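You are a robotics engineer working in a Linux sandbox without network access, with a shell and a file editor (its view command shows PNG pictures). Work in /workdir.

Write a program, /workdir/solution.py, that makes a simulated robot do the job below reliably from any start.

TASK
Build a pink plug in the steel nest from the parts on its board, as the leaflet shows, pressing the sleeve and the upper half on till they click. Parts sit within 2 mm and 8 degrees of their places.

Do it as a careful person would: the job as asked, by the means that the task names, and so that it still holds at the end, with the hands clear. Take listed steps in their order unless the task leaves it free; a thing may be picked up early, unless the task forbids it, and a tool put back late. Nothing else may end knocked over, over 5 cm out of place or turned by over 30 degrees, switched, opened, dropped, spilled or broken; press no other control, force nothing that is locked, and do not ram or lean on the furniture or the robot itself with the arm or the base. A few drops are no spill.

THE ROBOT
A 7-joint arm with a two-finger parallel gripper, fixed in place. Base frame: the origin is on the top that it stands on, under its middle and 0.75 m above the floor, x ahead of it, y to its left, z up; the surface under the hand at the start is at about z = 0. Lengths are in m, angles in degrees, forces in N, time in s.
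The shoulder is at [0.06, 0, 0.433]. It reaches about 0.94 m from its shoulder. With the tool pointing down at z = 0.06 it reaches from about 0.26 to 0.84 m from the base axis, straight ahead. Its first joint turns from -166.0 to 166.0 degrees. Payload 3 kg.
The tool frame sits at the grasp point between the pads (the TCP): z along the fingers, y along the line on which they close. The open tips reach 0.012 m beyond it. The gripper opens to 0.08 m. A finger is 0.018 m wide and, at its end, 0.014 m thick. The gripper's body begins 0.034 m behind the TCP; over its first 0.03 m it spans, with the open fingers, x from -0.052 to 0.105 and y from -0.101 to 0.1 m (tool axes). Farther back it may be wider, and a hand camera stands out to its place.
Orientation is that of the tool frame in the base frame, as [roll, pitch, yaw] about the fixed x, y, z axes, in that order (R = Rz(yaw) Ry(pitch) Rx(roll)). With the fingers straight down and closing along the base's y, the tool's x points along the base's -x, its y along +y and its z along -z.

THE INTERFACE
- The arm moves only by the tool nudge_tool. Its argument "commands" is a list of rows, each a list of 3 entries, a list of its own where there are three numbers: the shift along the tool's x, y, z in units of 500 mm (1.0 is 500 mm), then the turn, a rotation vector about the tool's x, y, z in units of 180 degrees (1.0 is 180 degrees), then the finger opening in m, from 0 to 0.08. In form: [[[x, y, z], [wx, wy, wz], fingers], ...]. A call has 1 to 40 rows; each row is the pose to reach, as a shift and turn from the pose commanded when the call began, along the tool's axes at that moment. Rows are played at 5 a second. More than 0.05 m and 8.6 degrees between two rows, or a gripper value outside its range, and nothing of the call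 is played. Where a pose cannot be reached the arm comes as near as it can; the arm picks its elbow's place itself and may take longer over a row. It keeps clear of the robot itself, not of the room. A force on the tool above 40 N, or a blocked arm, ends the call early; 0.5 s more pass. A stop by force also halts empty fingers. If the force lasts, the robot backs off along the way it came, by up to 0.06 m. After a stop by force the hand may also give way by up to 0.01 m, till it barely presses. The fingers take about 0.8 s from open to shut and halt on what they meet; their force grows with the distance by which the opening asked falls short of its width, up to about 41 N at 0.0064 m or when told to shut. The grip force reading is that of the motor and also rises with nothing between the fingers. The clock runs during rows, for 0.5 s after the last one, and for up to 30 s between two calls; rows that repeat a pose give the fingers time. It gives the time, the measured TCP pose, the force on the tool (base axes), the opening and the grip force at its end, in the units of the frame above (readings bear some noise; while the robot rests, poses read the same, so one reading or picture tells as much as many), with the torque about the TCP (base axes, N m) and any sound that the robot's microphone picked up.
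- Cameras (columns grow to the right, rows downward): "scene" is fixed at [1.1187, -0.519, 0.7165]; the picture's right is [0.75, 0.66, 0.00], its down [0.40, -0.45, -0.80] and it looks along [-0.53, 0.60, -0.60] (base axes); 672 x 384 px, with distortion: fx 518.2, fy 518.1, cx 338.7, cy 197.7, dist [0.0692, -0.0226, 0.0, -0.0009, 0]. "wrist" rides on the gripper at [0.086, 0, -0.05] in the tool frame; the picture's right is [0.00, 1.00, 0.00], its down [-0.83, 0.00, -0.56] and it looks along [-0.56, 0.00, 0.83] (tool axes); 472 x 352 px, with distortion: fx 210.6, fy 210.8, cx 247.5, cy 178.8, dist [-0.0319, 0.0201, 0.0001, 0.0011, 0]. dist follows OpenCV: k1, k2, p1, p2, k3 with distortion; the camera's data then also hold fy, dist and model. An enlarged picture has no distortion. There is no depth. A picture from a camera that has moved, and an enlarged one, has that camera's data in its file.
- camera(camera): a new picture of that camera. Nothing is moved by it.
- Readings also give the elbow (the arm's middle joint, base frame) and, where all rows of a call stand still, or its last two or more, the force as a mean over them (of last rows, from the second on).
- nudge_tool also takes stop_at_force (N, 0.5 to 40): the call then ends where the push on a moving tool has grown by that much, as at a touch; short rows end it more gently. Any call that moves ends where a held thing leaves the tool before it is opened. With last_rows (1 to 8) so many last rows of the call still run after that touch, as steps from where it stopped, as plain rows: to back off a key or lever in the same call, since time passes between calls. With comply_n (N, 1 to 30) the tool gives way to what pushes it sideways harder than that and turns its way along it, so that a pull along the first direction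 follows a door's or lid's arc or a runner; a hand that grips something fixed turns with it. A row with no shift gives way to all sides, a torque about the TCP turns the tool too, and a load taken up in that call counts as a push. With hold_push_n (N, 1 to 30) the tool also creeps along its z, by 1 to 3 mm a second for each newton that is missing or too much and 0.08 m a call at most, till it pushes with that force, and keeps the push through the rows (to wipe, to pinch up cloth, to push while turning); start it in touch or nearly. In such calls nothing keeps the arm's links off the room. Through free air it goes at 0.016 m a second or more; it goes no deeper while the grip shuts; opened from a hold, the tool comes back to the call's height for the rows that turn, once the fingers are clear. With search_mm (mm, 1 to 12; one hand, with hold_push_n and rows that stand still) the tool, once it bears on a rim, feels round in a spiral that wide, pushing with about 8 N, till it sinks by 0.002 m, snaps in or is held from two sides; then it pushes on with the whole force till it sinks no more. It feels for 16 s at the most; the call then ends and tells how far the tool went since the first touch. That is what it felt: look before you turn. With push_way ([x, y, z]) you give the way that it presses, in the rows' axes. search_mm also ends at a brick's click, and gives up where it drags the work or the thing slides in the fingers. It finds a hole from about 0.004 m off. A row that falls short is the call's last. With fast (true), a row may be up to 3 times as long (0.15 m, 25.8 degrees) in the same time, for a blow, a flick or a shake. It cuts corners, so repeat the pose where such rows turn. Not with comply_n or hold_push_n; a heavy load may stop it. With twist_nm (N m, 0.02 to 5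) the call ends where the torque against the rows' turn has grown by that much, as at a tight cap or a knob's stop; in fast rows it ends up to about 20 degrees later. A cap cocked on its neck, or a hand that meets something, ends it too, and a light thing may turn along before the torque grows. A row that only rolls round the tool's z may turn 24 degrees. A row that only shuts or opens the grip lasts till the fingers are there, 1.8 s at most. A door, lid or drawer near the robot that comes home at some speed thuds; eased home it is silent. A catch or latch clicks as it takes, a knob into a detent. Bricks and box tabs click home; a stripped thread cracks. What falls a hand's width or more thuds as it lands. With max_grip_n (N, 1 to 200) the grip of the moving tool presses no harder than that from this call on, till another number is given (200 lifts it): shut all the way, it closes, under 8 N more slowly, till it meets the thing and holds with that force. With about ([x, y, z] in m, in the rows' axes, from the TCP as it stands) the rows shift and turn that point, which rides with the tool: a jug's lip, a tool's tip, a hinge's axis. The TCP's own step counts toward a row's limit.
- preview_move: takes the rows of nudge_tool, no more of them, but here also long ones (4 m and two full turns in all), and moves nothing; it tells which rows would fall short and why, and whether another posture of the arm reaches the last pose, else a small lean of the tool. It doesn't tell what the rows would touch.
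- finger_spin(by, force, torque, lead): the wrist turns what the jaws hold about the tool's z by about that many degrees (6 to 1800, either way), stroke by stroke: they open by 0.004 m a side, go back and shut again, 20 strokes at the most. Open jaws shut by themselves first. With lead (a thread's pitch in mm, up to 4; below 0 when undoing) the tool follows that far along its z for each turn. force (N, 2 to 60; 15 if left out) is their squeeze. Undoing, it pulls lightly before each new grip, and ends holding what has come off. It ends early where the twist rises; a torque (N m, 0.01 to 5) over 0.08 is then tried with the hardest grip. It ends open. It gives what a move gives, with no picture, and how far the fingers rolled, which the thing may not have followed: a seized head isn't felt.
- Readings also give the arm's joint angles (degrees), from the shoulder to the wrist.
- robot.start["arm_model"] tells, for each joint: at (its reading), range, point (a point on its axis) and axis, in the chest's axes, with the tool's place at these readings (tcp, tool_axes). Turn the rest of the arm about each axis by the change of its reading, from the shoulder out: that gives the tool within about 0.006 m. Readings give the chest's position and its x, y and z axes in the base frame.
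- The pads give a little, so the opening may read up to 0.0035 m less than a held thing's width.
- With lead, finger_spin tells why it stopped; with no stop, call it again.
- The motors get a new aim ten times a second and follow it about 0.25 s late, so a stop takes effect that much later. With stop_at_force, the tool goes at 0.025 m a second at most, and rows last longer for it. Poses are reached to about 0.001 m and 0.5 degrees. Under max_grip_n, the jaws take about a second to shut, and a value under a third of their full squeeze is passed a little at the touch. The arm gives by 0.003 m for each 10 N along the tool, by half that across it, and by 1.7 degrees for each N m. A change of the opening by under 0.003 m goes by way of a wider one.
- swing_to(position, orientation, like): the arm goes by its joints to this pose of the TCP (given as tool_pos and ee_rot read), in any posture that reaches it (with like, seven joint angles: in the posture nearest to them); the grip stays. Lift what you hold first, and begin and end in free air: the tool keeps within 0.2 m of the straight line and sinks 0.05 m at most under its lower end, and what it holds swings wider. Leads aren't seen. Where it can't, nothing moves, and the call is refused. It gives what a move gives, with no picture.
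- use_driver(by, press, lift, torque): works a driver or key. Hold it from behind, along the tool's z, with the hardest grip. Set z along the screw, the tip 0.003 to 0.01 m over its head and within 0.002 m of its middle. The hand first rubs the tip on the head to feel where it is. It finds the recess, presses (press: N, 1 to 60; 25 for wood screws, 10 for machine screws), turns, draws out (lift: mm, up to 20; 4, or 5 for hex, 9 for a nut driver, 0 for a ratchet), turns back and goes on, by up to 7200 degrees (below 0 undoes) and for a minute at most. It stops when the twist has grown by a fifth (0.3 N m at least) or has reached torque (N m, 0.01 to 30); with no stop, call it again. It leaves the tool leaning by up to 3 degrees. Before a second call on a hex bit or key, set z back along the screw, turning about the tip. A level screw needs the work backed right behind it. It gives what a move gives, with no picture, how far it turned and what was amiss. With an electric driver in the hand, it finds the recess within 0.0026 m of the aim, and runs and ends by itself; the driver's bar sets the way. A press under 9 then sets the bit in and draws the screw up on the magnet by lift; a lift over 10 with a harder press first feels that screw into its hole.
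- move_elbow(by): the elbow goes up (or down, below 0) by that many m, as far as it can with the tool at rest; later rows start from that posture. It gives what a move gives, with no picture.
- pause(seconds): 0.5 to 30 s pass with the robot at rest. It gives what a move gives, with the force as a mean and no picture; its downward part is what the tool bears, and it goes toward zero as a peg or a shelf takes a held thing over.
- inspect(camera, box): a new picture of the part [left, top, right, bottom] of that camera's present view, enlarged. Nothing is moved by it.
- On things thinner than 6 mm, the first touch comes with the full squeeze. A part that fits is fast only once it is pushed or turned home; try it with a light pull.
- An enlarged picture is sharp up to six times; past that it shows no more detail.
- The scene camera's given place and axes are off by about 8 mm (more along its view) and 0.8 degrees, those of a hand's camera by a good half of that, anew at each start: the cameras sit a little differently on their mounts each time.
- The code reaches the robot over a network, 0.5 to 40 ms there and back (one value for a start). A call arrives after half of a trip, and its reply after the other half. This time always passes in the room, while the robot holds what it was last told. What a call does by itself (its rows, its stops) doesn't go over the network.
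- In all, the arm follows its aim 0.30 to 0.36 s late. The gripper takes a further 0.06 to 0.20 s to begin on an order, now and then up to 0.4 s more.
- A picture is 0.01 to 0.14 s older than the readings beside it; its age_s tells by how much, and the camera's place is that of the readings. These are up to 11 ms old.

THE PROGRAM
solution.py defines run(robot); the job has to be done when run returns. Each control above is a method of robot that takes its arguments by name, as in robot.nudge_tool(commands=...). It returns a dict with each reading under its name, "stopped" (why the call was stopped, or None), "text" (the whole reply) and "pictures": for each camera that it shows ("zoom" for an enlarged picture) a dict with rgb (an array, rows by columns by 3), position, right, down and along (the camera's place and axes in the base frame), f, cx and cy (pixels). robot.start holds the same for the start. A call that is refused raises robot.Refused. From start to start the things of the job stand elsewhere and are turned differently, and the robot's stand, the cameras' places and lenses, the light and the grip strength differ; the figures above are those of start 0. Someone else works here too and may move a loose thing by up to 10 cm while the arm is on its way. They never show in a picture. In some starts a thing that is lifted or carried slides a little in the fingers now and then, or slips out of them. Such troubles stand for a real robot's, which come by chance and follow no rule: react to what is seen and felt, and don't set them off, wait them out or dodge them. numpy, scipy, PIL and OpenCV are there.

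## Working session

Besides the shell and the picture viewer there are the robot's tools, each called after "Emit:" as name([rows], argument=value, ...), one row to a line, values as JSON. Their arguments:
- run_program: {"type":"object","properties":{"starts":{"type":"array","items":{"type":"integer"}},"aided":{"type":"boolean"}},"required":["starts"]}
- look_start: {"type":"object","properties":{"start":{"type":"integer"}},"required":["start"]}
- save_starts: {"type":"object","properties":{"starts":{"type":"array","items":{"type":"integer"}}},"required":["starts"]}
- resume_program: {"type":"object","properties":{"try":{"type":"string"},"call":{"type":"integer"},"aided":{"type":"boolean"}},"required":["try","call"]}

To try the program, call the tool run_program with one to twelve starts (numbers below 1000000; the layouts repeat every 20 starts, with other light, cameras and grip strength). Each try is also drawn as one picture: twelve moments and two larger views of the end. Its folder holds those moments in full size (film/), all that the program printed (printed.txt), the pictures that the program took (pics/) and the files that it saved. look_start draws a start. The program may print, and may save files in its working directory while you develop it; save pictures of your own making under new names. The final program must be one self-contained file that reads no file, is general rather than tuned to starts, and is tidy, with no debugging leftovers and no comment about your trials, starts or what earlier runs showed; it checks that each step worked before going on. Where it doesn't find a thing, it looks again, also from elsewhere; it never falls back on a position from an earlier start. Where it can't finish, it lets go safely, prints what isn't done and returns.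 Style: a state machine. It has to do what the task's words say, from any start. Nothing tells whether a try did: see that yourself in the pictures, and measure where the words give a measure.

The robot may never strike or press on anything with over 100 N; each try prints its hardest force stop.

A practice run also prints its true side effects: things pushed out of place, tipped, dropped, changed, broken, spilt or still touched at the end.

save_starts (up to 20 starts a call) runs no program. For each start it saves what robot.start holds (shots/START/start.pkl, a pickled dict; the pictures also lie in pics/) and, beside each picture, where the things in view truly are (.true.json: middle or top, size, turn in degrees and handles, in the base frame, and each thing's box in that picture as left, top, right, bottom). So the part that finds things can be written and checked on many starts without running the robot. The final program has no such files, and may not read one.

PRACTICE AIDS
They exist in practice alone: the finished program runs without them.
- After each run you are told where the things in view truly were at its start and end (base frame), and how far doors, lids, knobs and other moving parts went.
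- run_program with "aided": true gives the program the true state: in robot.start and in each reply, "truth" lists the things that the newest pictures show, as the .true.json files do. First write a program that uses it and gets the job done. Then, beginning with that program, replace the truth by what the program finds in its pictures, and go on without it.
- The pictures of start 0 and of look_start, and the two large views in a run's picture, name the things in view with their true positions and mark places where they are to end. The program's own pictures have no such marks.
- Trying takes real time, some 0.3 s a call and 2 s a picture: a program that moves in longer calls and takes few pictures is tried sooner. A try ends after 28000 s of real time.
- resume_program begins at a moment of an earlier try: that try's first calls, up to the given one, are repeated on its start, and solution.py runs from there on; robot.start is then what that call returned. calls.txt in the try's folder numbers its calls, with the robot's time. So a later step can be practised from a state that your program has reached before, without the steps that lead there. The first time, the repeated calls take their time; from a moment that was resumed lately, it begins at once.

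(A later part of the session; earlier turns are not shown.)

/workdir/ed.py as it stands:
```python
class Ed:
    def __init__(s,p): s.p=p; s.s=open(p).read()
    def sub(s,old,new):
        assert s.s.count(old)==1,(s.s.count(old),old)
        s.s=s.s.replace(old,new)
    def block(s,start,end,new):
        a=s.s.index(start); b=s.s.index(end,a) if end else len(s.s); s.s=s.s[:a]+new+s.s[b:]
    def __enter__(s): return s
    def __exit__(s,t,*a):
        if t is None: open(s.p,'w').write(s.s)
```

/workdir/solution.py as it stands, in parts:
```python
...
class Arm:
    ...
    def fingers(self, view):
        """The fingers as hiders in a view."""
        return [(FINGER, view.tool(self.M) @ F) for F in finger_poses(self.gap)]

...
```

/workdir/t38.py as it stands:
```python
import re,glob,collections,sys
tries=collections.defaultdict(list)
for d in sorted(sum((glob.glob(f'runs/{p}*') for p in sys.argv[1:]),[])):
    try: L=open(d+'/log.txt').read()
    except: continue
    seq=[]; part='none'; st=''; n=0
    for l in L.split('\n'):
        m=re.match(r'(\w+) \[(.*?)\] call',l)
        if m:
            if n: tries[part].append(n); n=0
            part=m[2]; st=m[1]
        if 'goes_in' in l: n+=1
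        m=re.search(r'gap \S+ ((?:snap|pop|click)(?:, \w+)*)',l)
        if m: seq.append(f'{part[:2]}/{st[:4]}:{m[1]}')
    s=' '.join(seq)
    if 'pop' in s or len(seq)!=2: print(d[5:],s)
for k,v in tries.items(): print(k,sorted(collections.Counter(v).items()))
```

```bash
cd /workdir && cp -r src src_c10a && cat src/c_fit.py
```

```text
# ---------------------------------------------------------------- pictures and edge fitting

EDGE_FLOOR, EDGE_HALF = 0.025, 0.08     # contrasts at which an edge begins to count, and counts half
READING_NOISE = (0.13, 0.13, 0.13, 0.03, 0.03, 0.03)
SEEN, SURE = 0.55, 0.65                 # shares of its edges that a thing must show

Match = namedtuple("Match", "score T support")
score_of = itemgetter(0)


class Guess:
    """A pose to be fitted, and how far it may be off along and about its own axes (0 holds it fixed)."""

    def __init__(self, T, slack=(0, 0, 0, 0, 0, 0)):
        self.T = T.copy()
        self.prior = T.copy()
        self.slack = np.array(slack, float)


class View:
    """A picture with the camera pose that came with it."""

    def __init__(self, picture):
        self.rgb = picture["rgb"].astype(np.float32) / 255
        self.image = cv2.GaussianBlur(np.sqrt(self.rgb + 0.01), (0, 0), 0.7)
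        self.size = np.array(self.rgb.shape[1::-1])
        self.focal = np.array([picture["f"], picture.get("fy", picture["f"])])
        self.centre = np.array([picture["cx"], picture["cy"]])
        self.dist = picture.get("dist", np.zeros(5))
        axes = np.array([picture["right"], picture["down"], picture["along"]]).T
        self.given = np.eye(4)
        self.given[:3, :3] = Rotation.from_matrix(axes).as_matrix()
        self.given[:3, 3] = 1000 * np.array(picture["position"])
        self.jitter = Guess(np.eye(4), READING_NOISE)

    def camera(self, mount_error):
        return self.given @ mount_error @ self.jitter.T

    def tool(self, mount_error):
        return self.camera(mount_error) @ inv(MOUNT @ mount_error)

    def pixels(self, points):
        """Projects points given in the camera's frame."""
        depth = np.maximum(points[..., 2], 1.0)
        x, y = points[..., 0] / depth, points[..., 1] / depth
        k1, k2, p1, p2, k3 = self.dist
        r2 = np.minimum(x * x + y * y, 4.0)
        k = 1 + r2 * (k1 + r2 * (k2 + r2 * k3))
        bent = (x * k + 2 * p1 * x * y + p2 * (r2 + 2 * x * x), y * k + p1 * (r2 + 2 * y * y) + 2 * p2 * x * y)
        return np.stack(bent, -1) * self.focal + self.centre

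    def shows(self, uv, margin=3):
        return ((uv > margin) & (uv < self.size - 1 - margin)).all(-1)

    def sample(self, image, uv):
        uv = uv.astype(np.float32)
        return cv2.remap(image, uv[..., 0], uv[..., 1], cv2.INTER_LINEAR, borderMode=cv2.BORDER_REPLICATE)

    def on_plane(self, image, plane, half, cell):
        """Redraws the image on the x-y plane of a pose in the camera's frame; also tells which cells it covers."""
        ticks = np.arange(-half, half + 1) * cell
        points = move(plane, np.stack([*np.meshgrid(ticks, ticks), np.zeros((len(ticks),) * 2)], -1))
        uv = self.pixels(points)
        seen = self.shows(uv, 1) & (points[..., 2] > 10)
        if seen.any():
            image = cv2.GaussianBlur(image, (0, 0), max(0.3, 0.4 * cell * self.focal[0] / np.median(points[seen, 2])))
        return self.sample(image, uv), seen

    def edge_offsets(self, uv, normal, width):
        """For each point, the offset along its normal to the likeliest edge, and that edge's weight."""
        reach = int(2.5 * width) + 3
        steps = np.arange(-reach, reach + 1)
        line = uv[:, None] + steps[None, :, None] * normal[:, None]
        tangent = normal[:, None, ::-1] * (1, -1)
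        profile = sum(self.sample(self.image, line + t * tangent) for t in (-1.5, 0, 1.5)) / 3
        slope = np.linalg.norm(profile[:, 2:] - profile[:, :-2], axis=2)
        left, mid, right = slope[:, :-2], slope[:, 1:-1], slope[:, 2:]
        peak = (mid > left) & (mid >= right) & (mid > EDGE_FLOOR)
        offset = steps[2:-2] + 0.5 * (left - right) / np.minimum(left - 2 * mid + right, -1e-6)
        weight = peak * mid / (mid + EDGE_HALF) * np.exp(-0.5 * (offset / width) ** 2)
        rows, best = np.arange(len(uv)), weight.argmax(1)
        return np.where(weight[rows, best] > 0, offset[rows, best], 0), weight[rows, best]


class Sighting:
    """A shape in a view. Its pose is in the base frame, or in the tool's if it rides with the hand.
    Hiders are the shapes that may stand in front of it, with their poses in the base frame."""

    def __init__(self, view, shape, guess, in_hand=False, hiders=()):
        self.view, self.shape, self.guess, self.in_hand, self.hiders = view, shape, guess, in_hand, hiders
        self.point = self.along = np.zeros((0, 3))

    def frame(self, mount_error):
        """The frame of its pose, seen from the camera."""
        return inv(MOUNT @ mount_error if self.in_hand else self.view.camera(mount_error))

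    def select(self, mount_error, clip=True):
        """Chooses the edge points that are in sight."""
        T = self.frame(mount_error) @ self.guess.T
        index = self.shape.edges_seen_from(inv(T)[:3, 3])
        points = move(T, self.shape.point[index])
        keep = (points[:, 2] > 10) & (self.view.shows(self.view.pixels(points)) | (not clip))
        for shape, place in self.hiders:
            local = inv(place) @ self.view.camera(mount_error)
            keep[keep] = ~shape.hides(local[:3, 3], move(local, points[keep]), grow=0.15)
        self.point, self.along = self.shape.point[index[keep]], self.shape.along[index[keep]]

    def measure(self, mount_error, width_mm):
        """Edge offsets, their weights, and their derivatives by the shape's pose and by the camera's."""
        T = self.frame(mount_error) @ self.guess.T
        q = move(T, self.point)
        uv = self.view.pixels(q)
        tangent = self.view.pixels(q + 0.05 * self.along @ T[:3, :3].T) - uv
        normal = unit(tangent)[:, ::-1] * (1, -1)
        grad = np.stack([np.sum((self.view.pixels(q + 0.01 * e) - uv) * normal, 1) for e in np.eye(3)], 1) / 0.01
        scale = self.view.focal[0] / max(10.0, np.median(q[:, 2]))
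        offset, weight = self.view.edge_offsets(uv, normal, max(0.9, width_mm * scale))
        weight *= np.minimum(1, np.linalg.norm(tangent, axis=1) / (0.025 * scale))
        local = grad @ T[:3, :3]
        by_pose = np.c_[local, np.radians(np.cross(self.point, local))]
        by_camera = -np.c_[grad, np.radians(np.cross(q, grad))]
        return offset, weight, by_pose, by_camera

    def support(self, mount_error):
        """The share of the expected edge points that lie on an edge of the picture."""
        self.select(mount_error)
        if len(self.point) < 25:
            return 0.0
        return float(np.mean(self.measure(mount_error, 0.15)[1] > 0.15))


def fit(sightings, mount, widths=(0.8, 0.5, 0.3, 0.15), jitter=False):
    """Moves the guesses until the shapes' edges meet those of the pictures. The mount error is a guess too;
    with jitter, each view's own pose may give by the noise of its reading."""
    guesses = [mount] + [s.guess for s in sightings] + [s.view.jitter for s in sightings if jitter]
    guesses = list({id(g): g for g in guesses}.values())
    columns = {id(g): 6 * i + np.arange(6) for i, g in enumerate(guesses)}
    slack = np.concatenate([g.slack for g in guesses])
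    free = slack > 0
    pull = 1 / slack[free] ** 2
    for width in widths:
        for s in sightings:
            s.select(mount.T)
        for _ in range(3):
            H, b = np.zeros((len(slack), len(slack))), np.zeros(len(slack))
            for s in sightings:
                if len(s.point) < 5:
                    continue
                offset, weight, by_pose, by_camera = s.measure(mount.T, width)
                J = np.zeros((len(offset), len(slack)))
                J[:, columns[id(mount)]], J[:, columns[id(s.guess)]] = by_camera, by_pose
                if jitter and not s.in_hand:
                    J[:, columns[id(s.view.jitter)]] = by_camera
                weight = weight * 0.1 * min(1, 0.3 / width) ** 2
                H += J.T @ (J * weight[:, None])
                b += J.T @ (weight * offset)
            drift = [inv(g.prior) @ g.T for g in guesses]
            drift = np.concatenate([np.r_[d[:3, 3], rotvec_of(d)] for d in drift])
            step = np.zeros(len(slack))
            step[free] = np.linalg.solve(H[np.ix_(free, free)] + np.diag(pull), b[free] - pull * drift[free])
            for g, d in zip(guesses, step.reshape(-1, 6)):
                g.T = g.T @ pose(d[:3], d[3:])


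def slide(sighting, mount_error, trials, plane, reach, cell):
    """Slides the shape, from each trial pose, over a plane through its middle, by up to reach either way.
    Returns the score and the pose of each trial's best match."""
    view = sighting.view
    plane_seen = sighting.frame(mount_error) @ plane
    eye = inv(plane_seen)[:3, 3]

    def cast(points):
        return (eye + (points - eye) * eye[2] / (eye[2] - points[:, 2:]))[:, :2] / cell

    stencils = []
    for T in trials:
        trial = Sighting(view, sighting.shape, Guess(T), sighting.in_hand, sighting.hiders)
        trial.select(mount_error, clip=False)
        spots = cast(move(inv(plane) @ T, trial.point))
        ahead = cast(move(inv(plane) @ T, trial.point + 0.05 * trial.along)) - spots
        stencils.append((spots, 2 * np.arctan2(ahead[:, 1], ahead[:, 0])))
    radius = min(250, int(max(np.abs(spots).max(initial=0) for spots, _ in stencils)) + 2)
    steps = int(reach / cell)
    image, seen = view.on_plane(view.image, plane_seen, radius + steps, cell)
    gx, gy = cv2.Scharr(image, -1, 1, 0) / 16, cv2.Scharr(image, -1, 0, 1) / 16
    field = np.dstack([np.sum(gy * gy - gx * gx, 2), np.sum(-2 * gx * gy, 2)])
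    strength = np.sqrt(np.linalg.norm(field, axis=2, keepdims=True)) + 1e-6
    field = cv2.GaussianBlur(field * seen[..., None] / (strength * (strength + EDGE_HALF)), (0, 0), 0.8)
    found = []
    for T, (spots, angle) in zip(trials, stencils):
        stencil = np.zeros((2 * radius + 1, 2 * radius + 1, 2), np.float32)
        cols, rows = np.clip(np.round(spots).astype(int) + radius, 0, 2 * radius).T
        np.add.at(stencil, (rows, cols), np.c_[np.cos(angle), np.sin(angle)] / max(len(angle), 50))
        _, score, _, (col, row) = cv2.minMaxLoc(cv2.matchTemplate(field.astype(np.float32), stencil, cv2.TM_CCORR))
        found.append((score, plane @ flat((col - steps) * cell, (row - steps) * cell) @ inv(plane) @ T))
    return found


def slide_together(views, mount_error, shape, trials, pivot, reach, cell):
    """Slides the shape in several views, and puts each trial where their lines of sight meet.
    The trials all have the pivot, a point of the shape, in the same place."""
    start = move(trials[0], pivot)
    eyes = np.array([view.camera(mount_error)[:3, 3] for view in views]) - start
    slides = [slide(Sighting(view, shape, None), mount_error, trials, pose(start), reach, cell) for view in views]
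    found = []
    for T, matches in zip(trials, zip(*slides)):
        sights = unit(np.array([move(P, pivot) for _, P in matches]) - start - eyes)
        across = np.eye(3) - sights[:, :, None] * sights[:, None]
        shift = np.linalg.solve(across.sum(0) + 1e-3 * np.eye(3), np.einsum("vij,vj->i", across, eyes))
        miss = np.linalg.norm(np.einsum("vij,vj->vi", across, shift - eyes))
        found.append((sum(score for score, _ in matches) - 0.03 * miss, pose(shift) @ T))
    return found


def lying(rests, pivot, spot):
    """Poses with the pivot on the spot, in each of the rests and turned every way."""
    return [flat(*spot, yaw) @ rest @ pose(-pivot) for rest in rests for yaw in range(0, 360, 10)]


def identify(views, mount_error, shape, rests, pivot, spot, reach, hiders):
    """The match in which the shape, with its pivot within reach of the spot, explains the views best.
    What the hiders cover counts half as missing, so that a known thing is not taken for the shape."""
    def fitted(T, turn=15.0):
        guess = Guess(T, (4, 4, 4, turn, turn, turn))
        whole = [Sighting(view, shape, guess) for view in views]
        fit(whole, Guess(mount_error), (1.5, 0.8, 0.5, 0.3, 0.15), jitter=True)
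        shown = [Sighting(view, shape, guess, hiders=hiders) for view in views]
        hits = sum(s.support(mount_error) * len(s.point) for s in shown)
        count = max(1, sum(len(s.point) for s in whole + shown) / 2)
        return Match(hits - 0.35 * count, guess.T, hits / count)

    def leaning(T, step):
        leans = [turned(T, (step * x, step * y, 0), shape.middle) for x, y in product(range(-2, 3), repeat=2)]
        return best_of(slide_together(views, mount_error, shape, leans, shape.middle, 4, 0.4), 2)

    def levelled(T):
        off = min((T @ inv(rest) for rest in rests), key=tilt_of)
        level = turned(T, tilt_of(off) * unit(np.cross(off[:3, 2], (0, 0, 1))), shape.middle)
        slid, = best_of(slide_together(views, mount_error, shape, [level], shape.middle, 4, 0.3))
        return [fitted(T, 0.2) for T in (level, slid, raised(level, -1.5))]

    trials = lying(rests, pivot, spot)
    seeds = best_of(slide_together(views, mount_error, shape, trials, pivot, reach, 0.6), 8, angle=40)
    best = max((fitted(T) for seed in seeds for T in (seed, leaning(seed, 15)[0])), key=score_of)
    for _ in range(3):
        last, overturned = best, turned(best.T, 180 * best.T[:3, 1], shape.middle)
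        others = [fitted(T) for T in leaning(best.T, 5) + leaning(overturned, 5)] + levelled(best.T)
        best = max([best] + others, key=score_of)
        if best.support < last.support + 0.03:
            break
    return best


def yellowness(view, mount_error, known, spot):
    """How much yellower each pixel is than what lies round it, but for the known things."""
    eye = inv(view.camera(mount_error))
    scale = view.focal[0] / move(eye, spot)[2]
    _, green, blue = np.moveaxis(view.rgb, 2, 0)
    tint = cv2.GaussianBlur((green - blue) / (green + blue + 0.3), (0, 0), 0.4 * scale)
    tint = cv2.morphologyEx(tint, cv2.MORPH_TOPHAT, np.ones((int(15 * scale),) * 2))
    for shape, T in known:
        for piece in shape.pieces:
            outline = cv2.convexHull(view.pixels(move(eye @ T, piece)).astype(np.int32))
            cv2.fillConvexPoly(tint, outline, 0)
            cv2.polylines(tint, [outline], True, 0, int(2.5 * scale) + 1)
    return cv2.GaussianBlur(tint, (0, 0), 1.5 * scale)


def yellow_spots(view, mount_error, known, plane, reach):
    """Where on the plane small yellow things show, and how strongly."""
    tint = yellowness(view, mount_error, known, plane[:3, 3])
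    tint, seen = view.on_plane(tint, inv(view.camera(mount_error)) @ plane, reach, 1.0)
    peaks = np.argwhere((tint == cv2.dilate(tint, np.ones((9, 9)))) & (tint > 0.07) & seen)
    return [(tint[row, col], plane @ flat(col - reach, row - reach)) for row, col in peaks]


def yellow_core(views, mount_error, known, spot):
    """The place near the spot where the views agree that something yellow is."""
    points = spot + np.moveaxis(np.mgrid[-15:16, -15:16, -30:31], 0, -1).reshape(31 * 31, -1, 3)
    score = 0
    for view in views:
        uv = view.pixels(move(inv(view.camera(mount_error)), points))
        score += np.sqrt(np.maximum(view.sample(yellowness(view, mount_error, known, spot), uv), 0)) * view.shows(uv)
    near = np.linalg.norm(points - points[score == score.max()][0], axis=2) < 14
    return points[near & (score >= 0.92 * score.max())].mean(0)


def board_candidates(view, cell=4.0):
    """Where a wooden board with a steel plate in its middle may lie on the dark cloth, with scores."""
    middle, half, radius = flat(350, 0, BOARD_THICK), int(850 / cell), int(215 / cell)
    red, green, blue = np.moveaxis(view.rgb + 0.02, 2, 0)
    total = red + green + blue
    wood = np.clip((green - blue) / total, -0.02, 0.09) - 1.5 * np.clip((red - green) / total - 0.12, 0, 0.06)
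    image, seen = view.on_plane(wood.astype(np.float32), inv(view.given) @ middle, half, cell)
    seen = seen.astype(np.float32)
    image *= seen
    x, y = np.meshgrid(*[np.arange(-radius, radius + 1) * cell] * 2)
    found = []
    for yaw in range(-90, 90, 5):
        u, v = np.abs(move(flat(yaw=-yaw), np.dstack([x, y, 0 * x]))[..., :2]).transpose(2, 0, 1)
        area = ((u < 185) & (v < 100)).astype(np.float32)
        board = ((u < 160) & (v < 75) & ((u > 52) | (v > 42))).astype(np.float32)
        n, nb, s, ss, sb = (cv2.matchTemplate(a, b, cv2.TM_CCORR) for a, b in (
            (seen, area), (seen, board), (image, area), (image * image, area), (image, board)))
        n = np.maximum(n, 1)
        spread = np.maximum(ss - s * s / n, 1e-4 * n) * np.maximum(nb - nb * nb / n, 1)
        score = (sb - s * nb / n) / np.sqrt(spread) * n / area.sum()
        _, best, _, (col, row) = cv2.minMaxLoc(score)
        found.append((best, middle @ flat((col + radius - half) * cell, (row + radius - half) * cell, 0, yaw)))
    return found


def best_of(found, count=1, distance=np.inf, angle=0.0):
    """The best poses of (score, pose) pairs, leaving out those within the distance and the angle of a better one."""
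    kept = []
    for _, T in sorted(found, key=score_of, reverse=True):
        if len(kept) < count and not any(alike(other, T, distance, angle) for other in kept):
            kept.append(T)
    return kept
```

```bash
cd /workdir && cat > e1.py <<'E'
from ed import Ed
with Ed('src/a_geom.py') as e:
    e.s='''"""Builds the pink plug in the steel nest: the lower half, the two pins, the sleeve and the upper half, in that order.

The hand camera finds the nest and is calibrated on it and on the fingers. Edge models of the parts, fitted to its
enlarged pictures, guide each grasp and each insertion. A part counts as done once it is seen on its seat and, for the
sleeve and the upper half, its click was heard. A part that gets lost is searched for, laid right and put in again.
The state machine is the class Job at the end.
"""

'''+e.s
E
python3 e1.py; ./build.sh a_geom b_models c_fit d_arm e_plan f_job; awk 'length>120{print FILENAME": "FNR}' solution.py; python3 -m pyflakes solution.py 2>&1 | head; ./build.sh a_geom b_models c_fit d_arm e_plan f_job z_debug
```

```text
python3.13: No module named pyflakes
```

Emit:
run_program(starts=[311,312,303,310,302,313,314,319,331,332,305,308])

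```text
start 311: the program ran to its end; ended at 257 s after 211 calls; force stops 0; side effects: none; picture: runs/054_start311/film.png
truly, at the start (base frame, m): lower plug half middle [0.169, -0.178, 0.023], turned -45.0 degrees; terminal pin middle [0.312, -0.333, 0.024], turned -45.0 degrees; terminal pin middle [0.342, -0.362, 0.024], turned -45.0 degrees; cord sleeve middle [0.375, -0.297, 0.024], turned -45.0 degrees; upper plug half middle [0.215, -0.132, 0.023], turned -45.0 degrees; steel plug nest middle [0.269, -0.24, 0.027], turned -45.0 degrees; plug work board middle [0.269, -0.24, 0.011], turned -45.0 degrees; socket box middle [0.631, -0.135, 0.019], turned -16.0 degrees; plug pin middle [0.509, -0.034, 0.002], turned -167.0 degrees; plug leaflet middle [0.592, -0.486, 0.133], turned -49.0 degrees; plug pin middle [0.505, -0.015, 0.002], turned 36.0 degrees; plug cover middle [0.596, -0.031, 0.004], turned 105.0 degrees; yellow screwdriver middle [0.459, 0.042, 0.008], turned -41.0 degrees; pink plug body middle [0.597, 0.0, 0.004], turned -67.0 degrees
truly, at the end (base frame, m): lower plug half middle [0.268, -0.242, 0.035], turned -45.0 degrees; terminal pin middle [0.289, -0.23, 0.038], turned -45.0 degrees; terminal pin middle [0.279, -0.221, 0.038], turned -46.0 degrees; cord sleeve middle [0.247, -0.262, 0.039], turned -45.0 degrees; upper plug half middle [0.268, -0.242, 0.043], turned -46.0 degrees; steel plug nest middle [0.269, -0.241, 0.027], turned -45.0 degrees; plug work board middle [0.269, -0.24, 0.011], turned -45.0 degrees; plug pin middle [0.509, -0.034, 0.002], turned -167.0 degrees; plug pin middle [0.505, -0.015, 0.002], turned 36.0 degrees; yellow screwdriver middle [0.459, 0.042, 0.008], turned -41.0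 degrees; plug leaflet middle [0.592, -0.486, 0.133], turned -49.0 degrees; pink plug body middle [0.597, 0.0, 0.004], turned -67.0 degrees
truly, parts that move: carton lock tab turns from 0 (shut) to 120 (open) degrees: 165 at the start, 165 to 165 on the way, 165 at the end; wide carton flap turns from 0 (shut) to 120 (open) degrees: 214 at the start, 214 to 214 on the way, 214 at the end

start 312: the program ran to its end; ended at 276 s after 227 calls; force stops 0; side effects: none; picture: runs/054_start312/film.png
truly, at the start (base frame, m): lower plug half middle [0.213, 0.275, 0.023], turned 45.0 degrees; terminal pin middle [0.368, 0.418, 0.024], turned 45.0 degrees; terminal pin middle [0.398, 0.448, 0.024], turned 45.0 degrees; cord sleeve middle [0.333, 0.48, 0.024], turned 45.0 degrees; upper plug half middle [0.167, 0.321, 0.023], turned 45.0 degrees; steel plug nest middle [0.276, 0.375, 0.027], turned 45.0 degrees; plug work board middle [0.276, 0.375, 0.011], turned 45.0 degrees
truly, at the end (base frame, m): lower plug half middle [0.277, 0.374, 0.035], turned 45.0 degrees; terminal pin middle [0.266, 0.395, 0.038], turned 45.0 degrees; terminal pin middle [0.257, 0.385, 0.038], turned 45.0 degrees; cord sleeve middle [0.298, 0.354, 0.039], turned 45.0 degrees; upper plug half middle [0.277, 0.374, 0.043], turned 45.0 degrees; steel plug nest middle [0.276, 0.375, 0.027], turned 45.0 degrees; plug work board middle [0.276, 0.375, 0.011], turned 45.0 degrees; plug pin middle [0.07, 0.615, 0.002], turned -77.0 degrees; plug pin middle [0.051, 0.611, 0.002], turned 126.0 degrees; yellow screwdriver middle [-0.006, 0.565, 0.008], turned 49.0 degrees; socket box middle [0.171, 0.737, 0.019], turned 73.0 degrees; plug leaflet middle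 [0.568, 0.651, 0.133], turned 52.0 degrees; plug cover middle [0.067, 0.702, 0.004], turned -165.0 degrees; pink plug body middle [0.036, 0.703, 0.004], turned 23.0 degrees
truly, parts that move: carton lock tab turns from 0 (shut) to 120 (open) degrees: 165 at the start, 165 to 165 on the way, 165 at the end; wide carton flap turns from 0 (shut) to 120 (open) degrees: 214 at the start, 214 to 214 on the way, 214 at the end

start 303: the program ran to its end; ended at 225 s after 176 calls; force stops 0; side effects: none; picture: runs/054_start303/film.png
truly, at the start (base frame, m): lower plug half middle [0.239, -0.178, 0.023], turned -45.0 degrees; terminal pin middle [0.383, -0.333, 0.024], turned -45.0 degrees; terminal pin middle [0.413, -0.362, 0.024], turned -45.0 degrees; cord sleeve middle [0.445, -0.297, 0.024], turned -45.0 degrees; upper plug half middle [0.285, -0.132, 0.023], turned -45.0 degrees; narrow carton flap middle [0.623, 0.212, 0.115], turned to 103.0 degrees (shut 0.0, open 120.0); yellow screwdriver middle [0.53, 0.042, 0.008], turned -41.0 degrees; carton lock tab middle [0.532, 0.208, 0.053], turned to 165.0 degrees (shut 0.0, open 120.0); plug pin middle [0.575, -0.015, 0.002], turned 36.0 degrees; stripped lead end middle [0.538, -0.033, 0.003], turned -30.0 degrees; plug pin middle [0.58, -0.034, 0.002], turned -167.0 degrees; pink plug body middle [0.668, 0.0, 0.004], turned -67.0 degrees; plug cover middle [0.613, 0.282, 0.095], turned 167.0 degrees; plug cover middle [0.584, 0.288, 0.095], turned 167.0 degrees; plug cover middle [0.667, -0.031, 0.004], turned 105.0 degrees; case screw middle [0.613, 0.284, 0.091], turned 167.0 degrees
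truly, at the end (base frame, m): lower plug half middle [0.338, -0.241, 0.035], turned -45.0 degrees; terminal pin middle [0.358, -0.23, 0.038], turned -46.0 degrees; terminal pin middle [0.35, -0.221, 0.038], turned -46.0 degrees; cord sleeve middle [0.318, -0.262, 0.039], turned -46.0 degrees; upper plug half middle [0.338, -0.241, 0.043], turned -45.0 degrees; steel plug nest middle [0.34, -0.241, 0.027], turned -45.0 degrees; plug work board middle [0.34, -0.24, 0.011], turned -45.0 degrees; plug pin middle [0.58, -0.034, 0.002], turned -167.0 degrees; plug pin middle [0.575, -0.015, 0.002], turned 36.0 degrees; yellow screwdriver middle [0.53, 0.042, 0.008], turned -41.0 degrees; socket box middle [0.702, -0.135, 0.019], turned -16.0 degrees; plug leaflet middle [0.662, -0.471, 0.133], turned -42.0 degrees; plug cover middle [0.667, -0.031, 0.004], turned 105.0 degrees; pink plug body middle [0.668, 0.0, 0.004], turned -67.0 degrees
truly, parts that move: narrow carton flap turns from 0 (shut) to 120 (open) degrees: 103 at the start, 103 to 103 on the way, 103 at the end; carton lock tab turns from 0 (shut) to 120 (open) degrees: 165 at the start, 165 to 165 on the way, 165 at the end; wide carton flap turns from 0 (shut) to 120 (open) degrees: 214 at the start, 214 to 214 on the way, 214 at the end; carton lid turns from 0 (shut) to 150 (open) degrees: 240.1 at the start, 240.1 to 240.1 on the way, 240.1 at the end; previous channel key slides from 0 (shut) to 1 (open) mm: -0 at the start, -0 to -0 on the way, -0 at the end; next channel key slides from 0 (shut) to 1 (open) mm: -0 at the start, -0 to -0 on the way, -0 at the end; volume down key slides from 0 (shut) to 1 (open) mm: -0 at the start, -0 to -0 on the way, -0 at the end

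start 310: the program ran to its end; ended at 258 s after 201 calls; force stops 0; side effects: none; picture: runs/054_start310/film.png
truly, at the start (base frame, m): lower plug half middle [0.239, -0.178, 0.023], turned -45.0 degrees; terminal pin middle [0.383, -0.333, 0.024], turned -45.0 degrees; terminal pin middle [0.413, -0.362, 0.024], turned -45.0 degrees; cord sleeve middle [0.445, -0.297, 0.024], turned -45.0 degrees; upper plug half middle [0.285, -0.132, 0.023], turned -45.0 degrees; stripped lead end middle [0.538, -0.033, 0.003], turned -30.0 degrees; plug pin middle [0.58, -0.034, 0.002], turned -167.0 degrees; plug pin middle [0.575, -0.015, 0.002], turned 36.0 degrees; socket box middle [0.702, -0.135, 0.019], turned -16.0 degrees; plug cover middle [0.667, -0.031, 0.004], turned 105.0 degrees; pink plug body middle [0.668, 0.0, 0.004], turned -67.0 degrees; yellow screwdriver middle [0.53, 0.042, 0.008], turned -41.0 degrees; steel plug nest middle [0.34, -0.24, 0.027], turned -45.0 degrees; plug work board middle [0.34, -0.24, 0.011], turned -45.0 degrees; handled pink plug middle [0.776, 0.049, 0.022], turned -48.0 degrees; narrow carton flap middle [0.623, 0.212, 0.115], turned to 103.0 degrees (shut 0.0, open 120.0)
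truly, at the end (base frame, m): lower plug half middle [0.339, -0.242, 0.035], turned -45.0 degrees; terminal pin middle [0.36, -0.23, 0.038], turned -46.0 degrees; terminal pin middle [0.351, -0.221, 0.038], turned -46.0 degrees; cord sleeve middle [0.319, -0.262, 0.039], turned -45.0 degrees; upper plug half middle [0.339, -0.242, 0.043], turned -45.0 degrees; steel plug nest middle [0.34, -0.241, 0.027], turned -45.0 degrees; plug work board middle [0.34, -0.24, 0.011], turned -45.0 degrees; plug pin middle [0.58, -0.034, 0.002], turned -167.0 degrees; plug pin middle [0.575, -0.015, 0.002], turned 36.0 degrees; yellow screwdriver middle [0.53, 0.042, 0.008], turned -41.0 degrees; socket box middle [0.702, -0.135, 0.019], turned -16.0 degrees; plug cover middle [0.667, -0.031, 0.004], turned 105.0 degrees; plug leaflet middle [0.703, -0.436, 0.133], turned -42.0 degrees; pink plug body middle [0.668, 0.0, 0.004], turned -67.0 degrees
truly, parts that move: narrow carton flap turns from 0 (shut) to 120 (open) degrees: 103 at the start, 103 to 103 on the way, 103 at the end; carton lock tab turns from 0 (shut) to 120 (open) degrees: 165 at the start, 165 to 165 on the way, 165 at the end; wide carton flap turns from 0 (shut) to 120 (open) degrees: 214 at the start, 214 to 214 on the way, 214 at the end

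start 302: the program ran to its end; ended at 269 s after 213 calls; force stops 0; side effects: none; picture: runs/054_start302/film.png
truly, at the start (base frame, m): lower plug half middle [0.295, -0.006, 0.023], turned 0.0 degrees; terminal pin middle [0.506, -0.014, 0.024], turned 0.0 degrees; terminal pin middle [0.548, -0.014, 0.024], turned 0.0 degrees; cord sleeve middle [0.525, 0.055, 0.024], turned 0.0 degrees; upper plug half middle [0.295, 0.059, 0.023], turned 0.0 degrees; steel plug nest middle [0.41, 0.02, 0.027], turned 0.0 degrees; plug work board middle [0.41, 0.02, 0.011], turned 0.0 degrees
truly, at the end (base frame, m): lower plug half middle [0.411, 0.019, 0.035], turned 0.0 degrees; terminal pin middle [0.417, 0.041, 0.038], turned 0.0 degrees; terminal pin middle [0.404, 0.041, 0.038], turned 0.0 degrees; cord sleeve middle [0.411, -0.01, 0.039], turned 0.0 degrees; upper plug half middle [0.411, 0.019, 0.043], turned 0.0 degrees; steel plug nest middle [0.41, 0.02, 0.027], turned 0.0 degrees; plug work board middle [0.41, 0.02, 0.011], turned 0.0 degrees; yellow screwdriver middle [0.345, 0.354, 0.008], turned 4.0 degrees; plug leaflet middle [0.81, 0.02, 0.133], turned 1.0 degrees
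truly, parts that move: carton lock tab turns from 0 (shut) to 120 (open) degrees: 165 at the start, 165 to 165 on the way, 165 at the end; wide carton flap turns from 0 (shut) to 120 (open) degrees: 214 at the start, 214 to 214 on the way, 214 at the end
lower half, grasp: a finger met something
upper half, grasp: a finger met something

start 313: the program ran to its end; ended at 204 s after 167 calls; force stops 0; side effects: none; picture: runs/054_start313/film.png
truly, at the start (base frame, m): lower plug half middle [0.345, -0.006, 0.023], turned 0.0 degrees; terminal pin middle [0.556, -0.014, 0.024], turned 0.0 degrees; terminal pin middle [0.598, -0.014, 0.024], turned 0.0 degrees; cord sleeve middle [0.575, 0.055, 0.024], turned 0.0 degrees; upper plug half middle [0.345, 0.059, 0.023], turned 0.0 degrees; steel plug nest middle [0.46, 0.02, 0.027], turned 0.0 degrees; plug work board middle [0.46, 0.02, 0.011], turned 0.0 degrees
truly, at the end (base frame, m): lower plug half middle [0.46, 0.019, 0.035], turned 0.0 degrees; terminal pin middle [0.466, 0.042, 0.038], turned 0.0 degrees; terminal pin middle [0.454, 0.042, 0.038], turned 0.0 degrees; cord sleeve middle [0.46, -0.01, 0.039], turned -1.0 degrees; upper plug half middle [0.46, 0.019, 0.043], turned 0.0 degrees; steel plug nest middle [0.46, 0.02, 0.027], turned 0.0 degrees; plug work board middle [0.46, 0.02, 0.011], turned 0.0 degrees; plug pin middle [0.484, 0.336, 0.002], turned -122.0 degrees; plug pin middle [0.468, 0.346, 0.002], turned 81.0 degrees; yellow screwdriver middle [0.395, 0.354, 0.008], turned 4.0 degrees; socket box middle [0.642, 0.35, 0.019], turned 28.0 degrees; plug leaflet middle [0.852, 0.083, 0.133], turned -2.0 degrees; plug cover middle [0.544, 0.399, 0.004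], turned 150.0 degrees; pink plug body middle [0.522, 0.422, 0.004], turned -22.0 degrees
truly, parts that move: carton lock tab turns from 0 (shut) to 120 (open) degrees: 165 at the start, 165 to 165 on the way, 165 at the end; wide carton flap turns from 0 (shut) to 120 (open) degrees: 214 at the start, 214 to 214 on the way, 214 at the end

start 314: the program ran to its end; ended at 227 s after 184 calls; force stops 0; side effects: none; picture: runs/054_start314/film.png
truly, at the start (base frame, m): lower plug half middle [0.345, -0.006, 0.023], turned 0.0 degrees; terminal pin middle [0.556, -0.014, 0.024], turned 0.0 degrees; terminal pin middle [0.598, -0.014, 0.024], turned 0.0 degrees; cord sleeve middle [0.575, 0.055, 0.024], turned 0.0 degrees; upper plug half middle [0.345, 0.059, 0.023], turned 0.0 degrees; steel plug nest middle [0.46, 0.02, 0.027], turned 0.0 degrees; plug work board middle [0.46, 0.02, 0.011], turned 0.0 degrees; stripped lead end middle [0.454, 0.307, 0.003], turned 15.0 degrees; plug pin middle [0.484, 0.336, 0.002], turned -122.0 degrees; plug pin middle [0.468, 0.346, 0.002], turned 81.0 degrees; yellow screwdriver middle [0.395, 0.354, 0.008], turned 4.0 degrees; socket box middle [0.642, 0.35, 0.019], turned 28.0 degrees; plug cover middle [0.544, 0.399, 0.004], turned 150.0 degrees; pink plug body middle [0.522, 0.422, 0.004], turned -22.0 degrees; plug leaflet middle [0.856, 0.079, 0.133], turned -2.0 degrees
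truly, at the end (base frame, m): lower plug half middle [0.461, 0.019, 0.035], turned 0.0 degrees; terminal pin middle [0.467, 0.041, 0.038], turned 0.0 degrees; terminal pin middle [0.454, 0.041, 0.038], turned 0.0 degrees; cord sleeve middle [0.461, -0.01, 0.039], turned -1.0 degrees; upper plug half middle [0.461, 0.019, 0.043], turned 0.0 degrees; steel plug nest middle [0.46, 0.02, 0.027], turned 0.0 degrees; plug work board middle [0.46, 0.02, 0.011], turned 0.0 degrees; plug pin middle [0.484, 0.336, 0.002], turned -122.0 degrees; plug pin middle [0.468, 0.346, 0.002], turned 81.0 degrees; yellow screwdriver middle [0.395, 0.354, 0.008], turned 4.0 degrees; socket box middle [0.642, 0.35, 0.019], turned 28.0 degrees; plug leaflet middle [0.856, 0.079, 0.133], turned -2.0 degrees; plug cover middle [0.544, 0.399, 0.004], turned 150.0 degrees; pink plug body middle [0.522, 0.422, 0.004], turned -22.0 degrees
truly, parts that move: carton lock tab turns from 0 (shut) to 120 (open) degrees: 165 at the start, 165 to 165 on the way, 165 at the end; wide carton flap turns from 0 (shut) to 120 (open) degrees: 214 at the start, 214 to 214 on the way, 214 at the end

start 319: the program ran to its end; ended at 227 s after 187 calls; force stops 0; side effects: none; picture: runs/054_start319/film.png
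truly, at the start (base frame, m): lower plug half middle [0.345, -0.006, 0.023], turned 0.0 degrees; terminal pin middle [0.556, -0.014, 0.024], turned 0.0 degrees; terminal pin middle [0.598, -0.014, 0.024], turned 0.0 degrees; cord sleeve middle [0.575, 0.055, 0.024], turned 0.0 degrees; upper plug half middle [0.345, 0.059, 0.023], turned 0.0 degrees; steel plug nest middle [0.46, 0.02, 0.027], turned 0.0 degrees; plug work board middle [0.46, 0.02, 0.011], turned 0.0 degrees
truly, at the end (base frame, m): lower plug half middle [0.461, 0.019, 0.035], turned 0.0 degrees; terminal pin middle [0.467, 0.041, 0.038], turned 0.0 degrees; terminal pin middle [0.455, 0.041, 0.038], turned 0.0 degrees; cord sleeve middle [0.461, -0.01, 0.039], turned -1.0 degrees; upper plug half middle [0.461, 0.019, 0.043], turned 0.0 degrees; steel plug nest middle [0.46, 0.02, 0.027], turned 0.0 degrees; plug work board middle [0.46, 0.02, 0.011], turned 0.0 degrees; plug pin middle [0.484, 0.336, 0.002], turned -122.0 degrees; plug pin middle [0.468, 0.346, 0.002], turned 81.0 degrees; yellow screwdriver middle [0.395, 0.354, 0.008], turned 4.0 degrees; socket box middle [0.642, 0.35, 0.019], turned 28.0 degrees; plug leaflet middle [0.857, 0.087, 0.133], turned 4.0 degrees; plug cover middle [0.544, 0.399, 0.004], turned 150.0 degrees; pink plug body middle [0.522, 0.422, 0.004], turned -22.0 degrees
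truly, parts that move: carton lock tab turns from 0 (shut) to 120 (open) degrees: 165 at the start, 165 to 165 on the way, 165 at the end; wide carton flap turns from 0 (shut) to 120 (open) degrees: 214 at the start, 214 to 214 on the way, 214 at the end

start 331: the program ran to its end; ended at 268 s after 219 calls; force stops 0; side effects: none; picture: runs/054_start331/film.png
truly, at the start (base frame, m): lower plug half middle [0.169, -0.178, 0.023], turned -45.0 degrees; terminal pin middle [0.312, -0.333, 0.024], turned -45.0 degrees; terminal pin middle [0.342, -0.362, 0.024], turned -45.0 degrees; cord sleeve middle [0.375, -0.297, 0.024], turned -45.0 degrees; upper plug half middle [0.215, -0.132, 0.023], turned -45.0 degrees; steel plug nest middle [0.269, -0.24, 0.027], turned -45.0 degrees; socket box middle [0.631, -0.135, 0.019], turned -16.0 degrees; plug pin middle [0.509, -0.034, 0.002], turned -167.0 degrees; plug pin middle [0.505, -0.015, 0.002], turned 36.0 degrees; plug work board middle [0.269, -0.24, 0.011], turned -45.0 degrees; plug cover middle [0.596, -0.031, 0.004], turned 105.0 degrees; pink plug body middle [0.597, 0.0, 0.004], turned -67.0 degrees; yellow screwdriver middle [0.459, 0.042, 0.008], turned -41.0 degrees; plug leaflet middle [0.592, -0.486, 0.133], turned -49.0 degrees
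truly, at the end (base frame, m): lower plug half middle [0.269, -0.241, 0.035], turned -45.0 degrees; terminal pin middle [0.289, -0.23, 0.038], turned -45.0 degrees; terminal pin middle [0.28, -0.221, 0.038], turned -45.0 degrees; cord sleeve middle [0.248, -0.262, 0.039], turned -46.0 degrees; upper plug half middle [0.269, -0.241, 0.043], turned -45.0 degrees; steel plug nest middle [0.27, -0.24, 0.027], turned -45.0 degrees; plug work board middle [0.269, -0.24, 0.011], turned -45.0 degrees; plug pin middle [0.509, -0.034, 0.002], turned -167.0 degrees; plug pin middle [0.505, -0.015, 0.002], turned 36.0 degrees; yellow screwdriver middle [0.459, 0.042, 0.008], turned -41.0 degrees; socket box middle [0.631, -0.135, 0.019], turned -16.0 degrees; plug leaflet middle [0.592, -0.486, 0.133], turned -49.0 degrees; plug cover middle [0.596, -0.031, 0.004], turned 105.0 degrees; pink plug body middle [0.597, 0.0, 0.004], turned -67.0 degrees
truly, parts that move: carton lock tab turns from 0 (shut) to 120 (open) degrees: 165 at the start, 165 to 165 on the way, 165 at the end; wide carton flap turns from 0 (shut) to 120 (open) degrees: 214 at the start, 214 to 214 on the way, 214 at the end

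start 332: the program ran to its end; ended at 257 s after 218 calls; force stops 0; side effects: none; picture: runs/054_start332/film.png
truly, at the start (base frame, m): lower plug half middle [0.213, 0.275, 0.023], turned 45.0 degrees; terminal pin middle [0.368, 0.418, 0.024], turned 45.0 degrees; terminal pin middle [0.398, 0.448, 0.024], turned 45.0 degrees; cord sleeve middle [0.333, 0.48, 0.024], turned 45.0 degrees; upper plug half middle [0.167, 0.321, 0.023], turned 45.0 degrees; steel plug nest middle [0.276, 0.375, 0.027], turned 45.0 degrees; plug work board middle [0.276, 0.375, 0.011], turned 45.0 degrees
truly, at the end (base frame, m): lower plug half middle [0.277, 0.374, 0.035], turned 45.0 degrees; terminal pin middle [0.265, 0.395, 0.038], turned 44.0 degrees; terminal pin middle [0.256, 0.386, 0.038], turned 44.0 degrees; cord sleeve middle [0.297, 0.353, 0.039], turned 44.0 degrees; upper plug half middle [0.277, 0.374, 0.043], turned 45.0 degrees; steel plug nest middle [0.276, 0.375, 0.027], turned 45.0 degrees; plug work board middle [0.276, 0.375, 0.011], turned 45.0 degrees; stripped lead end middle [0.069, 0.573, 0.003], turned 60.0 degrees; red wire middle [0.073, 0.596, 0.003], turned to -0.0 degrees (shut -90.0, open 90.0); white wire middle [0.063, 0.596, 0.003], turned to -0.0 degrees (shut -90.0, open 90.0); plug pin middle [0.07, 0.615, 0.002], turned -77.0 degrees; plug pin middle [0.051, 0.611, 0.002], turned 126.0 degrees; yellow screwdriver middle [-0.006, 0.565, 0.008], turned 49.0 degrees; case screw middle [0.097, 0.676, 0.002], turned -175.0 degrees; socket box middle [0.171, 0.737, 0.019], turned 73.0 degrees; plug leaflet middle [0.568, 0.651, 0.133], turned 52.0 degrees
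truly, parts that move: red wire turns from -90 (shut) to 90 (open) degrees: -0 at the start, -0 to -0 on the way, -0 at the end; white wire turns from -90 (shut) to 90 (open) degrees: -0 at the start, -0 to -0 on the way, -0 at the end

start 305: the program ran to its end; ended at 232 s after 184 calls; force stops 0; side effects: none; picture: runs/054_start305/film.png
truly, at the start (base frame, m): lower plug half middle [0.345, 0.044, 0.023], turned 0.0 degrees; terminal pin middle [0.556, 0.036, 0.024], turned 0.0 degrees; terminal pin middle [0.598, 0.036, 0.024], turned 0.0 degrees; cord sleeve middle [0.575, 0.105, 0.024], turned 0.0 degrees; upper plug half middle [0.345, 0.109, 0.023], turned 0.0 degrees; yellow screwdriver middle [0.395, 0.404, 0.008], turned 4.0 degrees; plug pin middle [0.468, 0.396, 0.002], turned 81.0 degrees; plug pin middle [0.484, 0.386, 0.002], turned -122.0 degrees; narrow carton flap middle [0.341, 0.59, 0.115], turned to 103.0 degrees (shut 0.0, open 120.0); carton lock tab middle [0.28, 0.523, 0.053], turned to 165.0 degrees (shut 0.0, open 120.0); plug cover middle [0.544, 0.449, 0.004], turned 150.0 degrees; pink plug body middle [0.522, 0.472, 0.004], turned -22.0 degrees; wide carton flap middle [0.148, 0.501, 0.091], turned to 214.0 degrees (shut 0.0, open 120.0); plug cover middle [0.235, 0.602, 0.095], turned -148.0 degrees; socket box middle [0.642, 0.4, 0.019], turned 28.0 degrees; plug cover middle [0.26, 0.617, 0.095], turned -148.0 degrees
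truly, at the end (base frame, m): lower plug half middle [0.461, 0.069, 0.035], turned 0.0 degrees; terminal pin middle [0.467, 0.091, 0.038], turned 0.0 degrees; terminal pin middle [0.454, 0.091, 0.038], turned -1.0 degrees; cord sleeve middle [0.46, 0.04, 0.039], turned -1.0 degrees; upper plug half middle [0.461, 0.069, 0.043], turned 0.0 degrees; steel plug nest middle [0.46, 0.07, 0.027], turned 0.0 degrees; plug work board middle [0.46, 0.07, 0.011], turned 0.0 degrees; plug pin middle [0.484, 0.386, 0.002], turned -122.0 degrees; plug pin middle [0.468, 0.396, 0.002], turned 81.0 degrees; yellow screwdriver middle [0.395, 0.404, 0.008], turned 4.0 degrees; socket box middle [0.642, 0.4, 0.019], turned 28.0 degrees; plug cover middle [0.544, 0.449, 0.004], turned 150.0 degrees; plug leaflet middle [0.86, 0.154, 0.133], turned 7.0 degrees; pink plug body middle [0.522, 0.472, 0.004], turned -22.0 degrees
truly, parts that move: narrow carton flap turns from 0 (shut) to 120 (open) degrees: 103 at the start, 103 to 103 on the way, 103 at the end; carton lock tab turns from 0 (shut) to 120 (open) degrees: 165 at the start, 165 to 165 on the way, 165 at the end; wide carton flap turns from 0 (shut) to 120 (open) degrees: 214 at the start, 214 to 214 on the way, 214 at the end; previous channel key slides from 0 (shut) to 1 (open) mm: -0 at the start, -0 to -0 on the way, -0 at the end; next channel key slides from 0 (shut) to 1 (open) mm: -0 at the start, -0 to -0 on the way, -0 at the end; volume down key slides from 0 (shut) to 1 (open) mm: -0 at the start, -0 to -0 on the way, -0 at the end

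start 308: the program ran to its end; ended at 230 s after 185 calls; force stops 0; side effects: none; picture: runs/054_start308/film.png
truly, at the start (base frame, m): lower plug half middle [0.345, 0.044, 0.023], turned 0.0 degrees; terminal pin middle [0.556, 0.036, 0.024], turned 0.0 degrees; terminal pin middle [0.598, 0.036, 0.024], turned 0.0 degrees; cord sleeve middle [0.575, 0.105, 0.024], turned 0.0 degrees; upper plug half middle [0.345, 0.109, 0.023], turned 0.0 degrees; plug pin middle [0.468, 0.396, 0.002], turned 81.0 degrees; plug pin middle [0.484, 0.386, 0.002], turned -122.0 degrees; yellow screwdriver middle [0.395, 0.404, 0.008], turned 4.0 degrees; narrow carton flap middle [0.341, 0.59, 0.115], turned to 103.0 degrees (shut 0.0, open 120.0); plug cover middle [0.544, 0.449, 0.004], turned 150.0 degrees; pink plug body middle [0.522, 0.472, 0.004], turned -22.0 degrees; carton lock tab middle [0.28, 0.523, 0.053], turned to 165.0 degrees (shut 0.0, open 120.0); socket box middle [0.642, 0.4, 0.019], turned 28.0 degrees; handled pink plug middle [0.515, 0.581, 0.012], turned 56.0 degrees; plug cover middle [0.26, 0.617, 0.095], turned -148.0 degrees; plug cover middle [0.284, 0.633, 0.095], turned -148.0 degrees
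truly, at the end (base frame, m): lower plug half middle [0.46, 0.068, 0.035], turned 0.0 degrees; terminal pin middle [0.466, 0.091, 0.038], turned 0.0 degrees; terminal pin middle [0.454, 0.091, 0.038], turned -1.0 degrees; cord sleeve middle [0.46, 0.039, 0.039], turned -1.0 degrees; upper plug half middle [0.46, 0.068, 0.043], turned 0.0 degrees; steel plug nest middle [0.46, 0.07, 0.027], turned 0.0 degrees; plug work board middle [0.46, 0.07, 0.011], turned 0.0 degrees; plug pin middle [0.484, 0.386, 0.002], turned -122.0 degrees; plug pin middle [0.468, 0.396, 0.002], turned 81.0 degrees; yellow screwdriver middle [0.395, 0.404, 0.008], turned 4.0 degrees; socket box middle [0.642, 0.4, 0.019], turned 28.0 degrees; plug leaflet middle [0.861, 0.117, 0.133], turned 9.0 degrees; plug cover middle [0.544, 0.449, 0.004], turned 150.0 degrees; pink plug body middle [0.522, 0.472, 0.004], turned -22.0 degrees
truly, parts that move: narrow carton flap turns from 0 (shut) to 120 (open) degrees: 103 at the start, 103 to 103 on the way, 103 at the end; carton lock tab turns from 0 (shut) to 120 (open) degrees: 165 at the start, 165 to 165 on the way, 165 at the end; wide carton flap turns from 0 (shut) to 120 (open) degrees: 214 at the start, 214 to 214 on the way, 214 at the end; previous channel key slides from 0 (shut) to 1 (open) mm: -0 at the start, -0 to -0 on the way, -0 at the end; next channel key slides from 0 (shut) to 1 (open) mm: -0 at the start, -0 to -0 on the way, -0 at the end; volume down key slides from 0 (shut) to 1 (open) mm: -0 at the start, -0 to -0 on the way, -0 at the end
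```

```bash
cd /workdir; python3 t38.py 054; grep -v "^    see [0-9]* nest" runs/054_start302/log.txt | awk '/^calibrate/{p=1} p{print; n++} n>26{exit}' | cut -c1-175;  grep -v "^    see [0-9]* nest" runs/054_start302/log.txt | awk '/^approach \[upper/{p=1} p{print; n++} n>12{exit}' | cut -c1-175; grep -c "SWING" runs/054*/log.txt | tr '\n' ' '
```

```text
lower half [(1, 12)]
first pin [(1, 12)]
second pin [(1, 12)]
sleeve [(1, 12)]
upper half [(1, 8), (3, 1), (4, 1), (5, 1), (6, 1)]
calibrate [lower half] call 9 t 7.3 cpu 1 [-18 -23  24 162  14  40  -6]
    mount [-3.26  0.32  4.22  0.57  0.06 -0.16] nest [410.86  20.04   8.82   0.12  -0.03   0.16]
approach [lower half] call 18 t 20.3 cpu 3 [-12  27   4 152 -65   2 -32]
      ELBOW [ -7.  18.   4. 160. -26.   2.  23.] [ -7.  18.   4. 160. -26.   2.  23.] [-0.1  0.   0. ]
      SWING [ -7.  18.   4. 160. -26.   2.  23.] [  6.  18.   0. 161.  12.   1.  -6.] [ 0.4 -0.1 -0.3]
    grasp 0.7 axis [1. 0. 0.] 27.3 direct True open 37.3 [-115.    -22.4    23.76    0.     -0.     90.  ]
    see 1 low [-115.28  -26.4    10.44   -0.04   -0.02    0.02] 0.91
grasp [lower half] call 25 t 32.5 cpu 3 [ 16  36 -20 172 -25 -28 -68]
    grasp 0.7 axis [1. 0. 0.] 27.3 direct True open 37.3 [-115.29  -22.39   24.19   -0.05    0.02   90.02]
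    see 2 low [-115.23  -26.39   10.6    -0.08   -0.02   -0.03] 0.89
      call 31 39.2 F [0.1, 0.1, 0.5] z 0.0383 gap 0.0368 None stopped in row 6: the arm was blocked (arm near the robot's 
!! lower half, grasp: a finger met something
recover [lower half] call 31 t 39.2 cpu 4 [ 14  43 -17 168 -23 -32 -70]
approach [lower half] call 33 t 42.0 cpu 4 [ 14  35 -19 172 -24 -28 -70]
    grasp 1.1 axis [1. 0. 0.] 27.3 direct True open 37.3 [-115.23  -22.37   24.36   -0.04   -0.08  -90.03]
    see 3 low [-115.06  -26.12   10.32    0.04   -0.01    0.03] 0.87
grasp [lower half] call 36 t 49.5 cpu 4 [-26  39  30 170  38 -31  54]
    grasp 1.1 axis [1. 0. 0.] 27.3 direct True open 37.3 [-115.06  -22.13   24.08    0.04    0.02  -89.97]
    see 4 low [-115.11  -26.13   10.22    0.09   -0.01    0.01] 0.85
    settle 1 [-0.45 -0.16 -0.19]
      SHORT call 44 row 1 (row 1: joint 6 at its end (1 is at the shoulder); short by 0.0 m and 0.0 degrees) [0.2949, -0.0028, 0.0328] [-22.1, 46.0, 23.1, 166.7, 29.8, -33.9, 
      SHORT call 45 row 1 (row 1: joint 6 at its end (1 is at the shoulder); short by 0.004 m and 0.0 degrees) [0.2949, -0.0028, 0.0328] [-22.1, 46.0, 23.1, 166.7, 29.8, -33.9
      SHORT call 46 row 1 (row 1: joint 6 at its end (1 is at the shoulder); short by 0.004 m and 0.0 degrees) [0.2949, -0.0028, 0.0328] [-22.1, 46.0, 23.1, 166.7, 29.8, -33.9
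      SHORT call 47 row 1 (row 1: joint 6 at its end (1 is at the shoulder); short by 0.004 m and 0.0 degrees) [0.2949, -0.0028, 0.0328] [-22.1, 46.0, 23.1, 166.7, 29.8, -33.9
      ELBOW [-21.  36.  24. 171.  30. -28.  62.] [-16.  35.  18. 172.  22. -27.  69.] [ 0.   0.1 -0.1]
carry [lower half] call 50 t 67.4 cpu 5 [-16  35  18 172  22 -27  69]
    held 5 [-0.04 -0.15  0.28 -0.18 -0.    0.12] 0.88 bite 2.49 gap 27.4 vs seat 
approach [upper half] call 162 t 195.2 cpu 14 [  0  31  -3 156 -10  -6   6]
    grasp 0.6 axis [1. 0. 0.] 27.3 direct True open 37.3 [-115.     42.4    23.76   -0.     -0.     90.  ]
    see 57 up [-114.89   38.32   18.38    0.04  180.      0.06] 0.78
grasp [upper half] call 165 t 200.9 cpu 14 [ 36  37 -26 170 -34 -28 -45]
    grasp 0.6 axis [1. 0. 0.] 27.3 direct True open 37.3 [-114.89   42.31   24.22    0.03   -0.03   89.97]
    see 58 up [-115.08   38.26   18.26   -0.07 -179.99   -0.01] 0.74
      call 171 207.3 F [-1.5, -0.3, -0.5] z 0.0387 gap 0.0369 None stopped in row 5: the arm was blocked (arm near the robot's 
!! upper half, grasp: a finger met something
recover [upper half] call 171 t 207.3 cpu 15 [ 31  42 -20 167 -28 -30 -50]
      ELBOW [ 31.  35. -22. 170. -29. -26. -50.] [ 24.  34. -13. 171. -18. -25. -60.] [ 0.3  0.3 -0.1]
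approach [upper half] call 174 t 211.2 cpu 15 [ 24  34 -13 171 -18 -25 -60]
    grasp 1.2 axis [1. 0. 0.] 27.3 direct True open 37.3 [-115.08   42.26   24.1    -0.      0.02  -90.04]
    see 59 up [-114.77   38.81   18.38    0.16 -179.97    0.15] 0.88
runs/054_start302/log.txt:1 runs/054_start303/log.txt:0 runs/054_start305/log.txt:0 runs/054_start308/log.txt:0 runs/054_start310/log.txt:0 runs/054_start311/log.txt:0 runs/054_start312/log.txt:0 runs/054_start313/log.txt:0 runs/054_start314/log.txt:0 runs/054_start319/log.txt:0 runs/054_start331/log.txt:1 runs/054_start332/log.txt:0 
```

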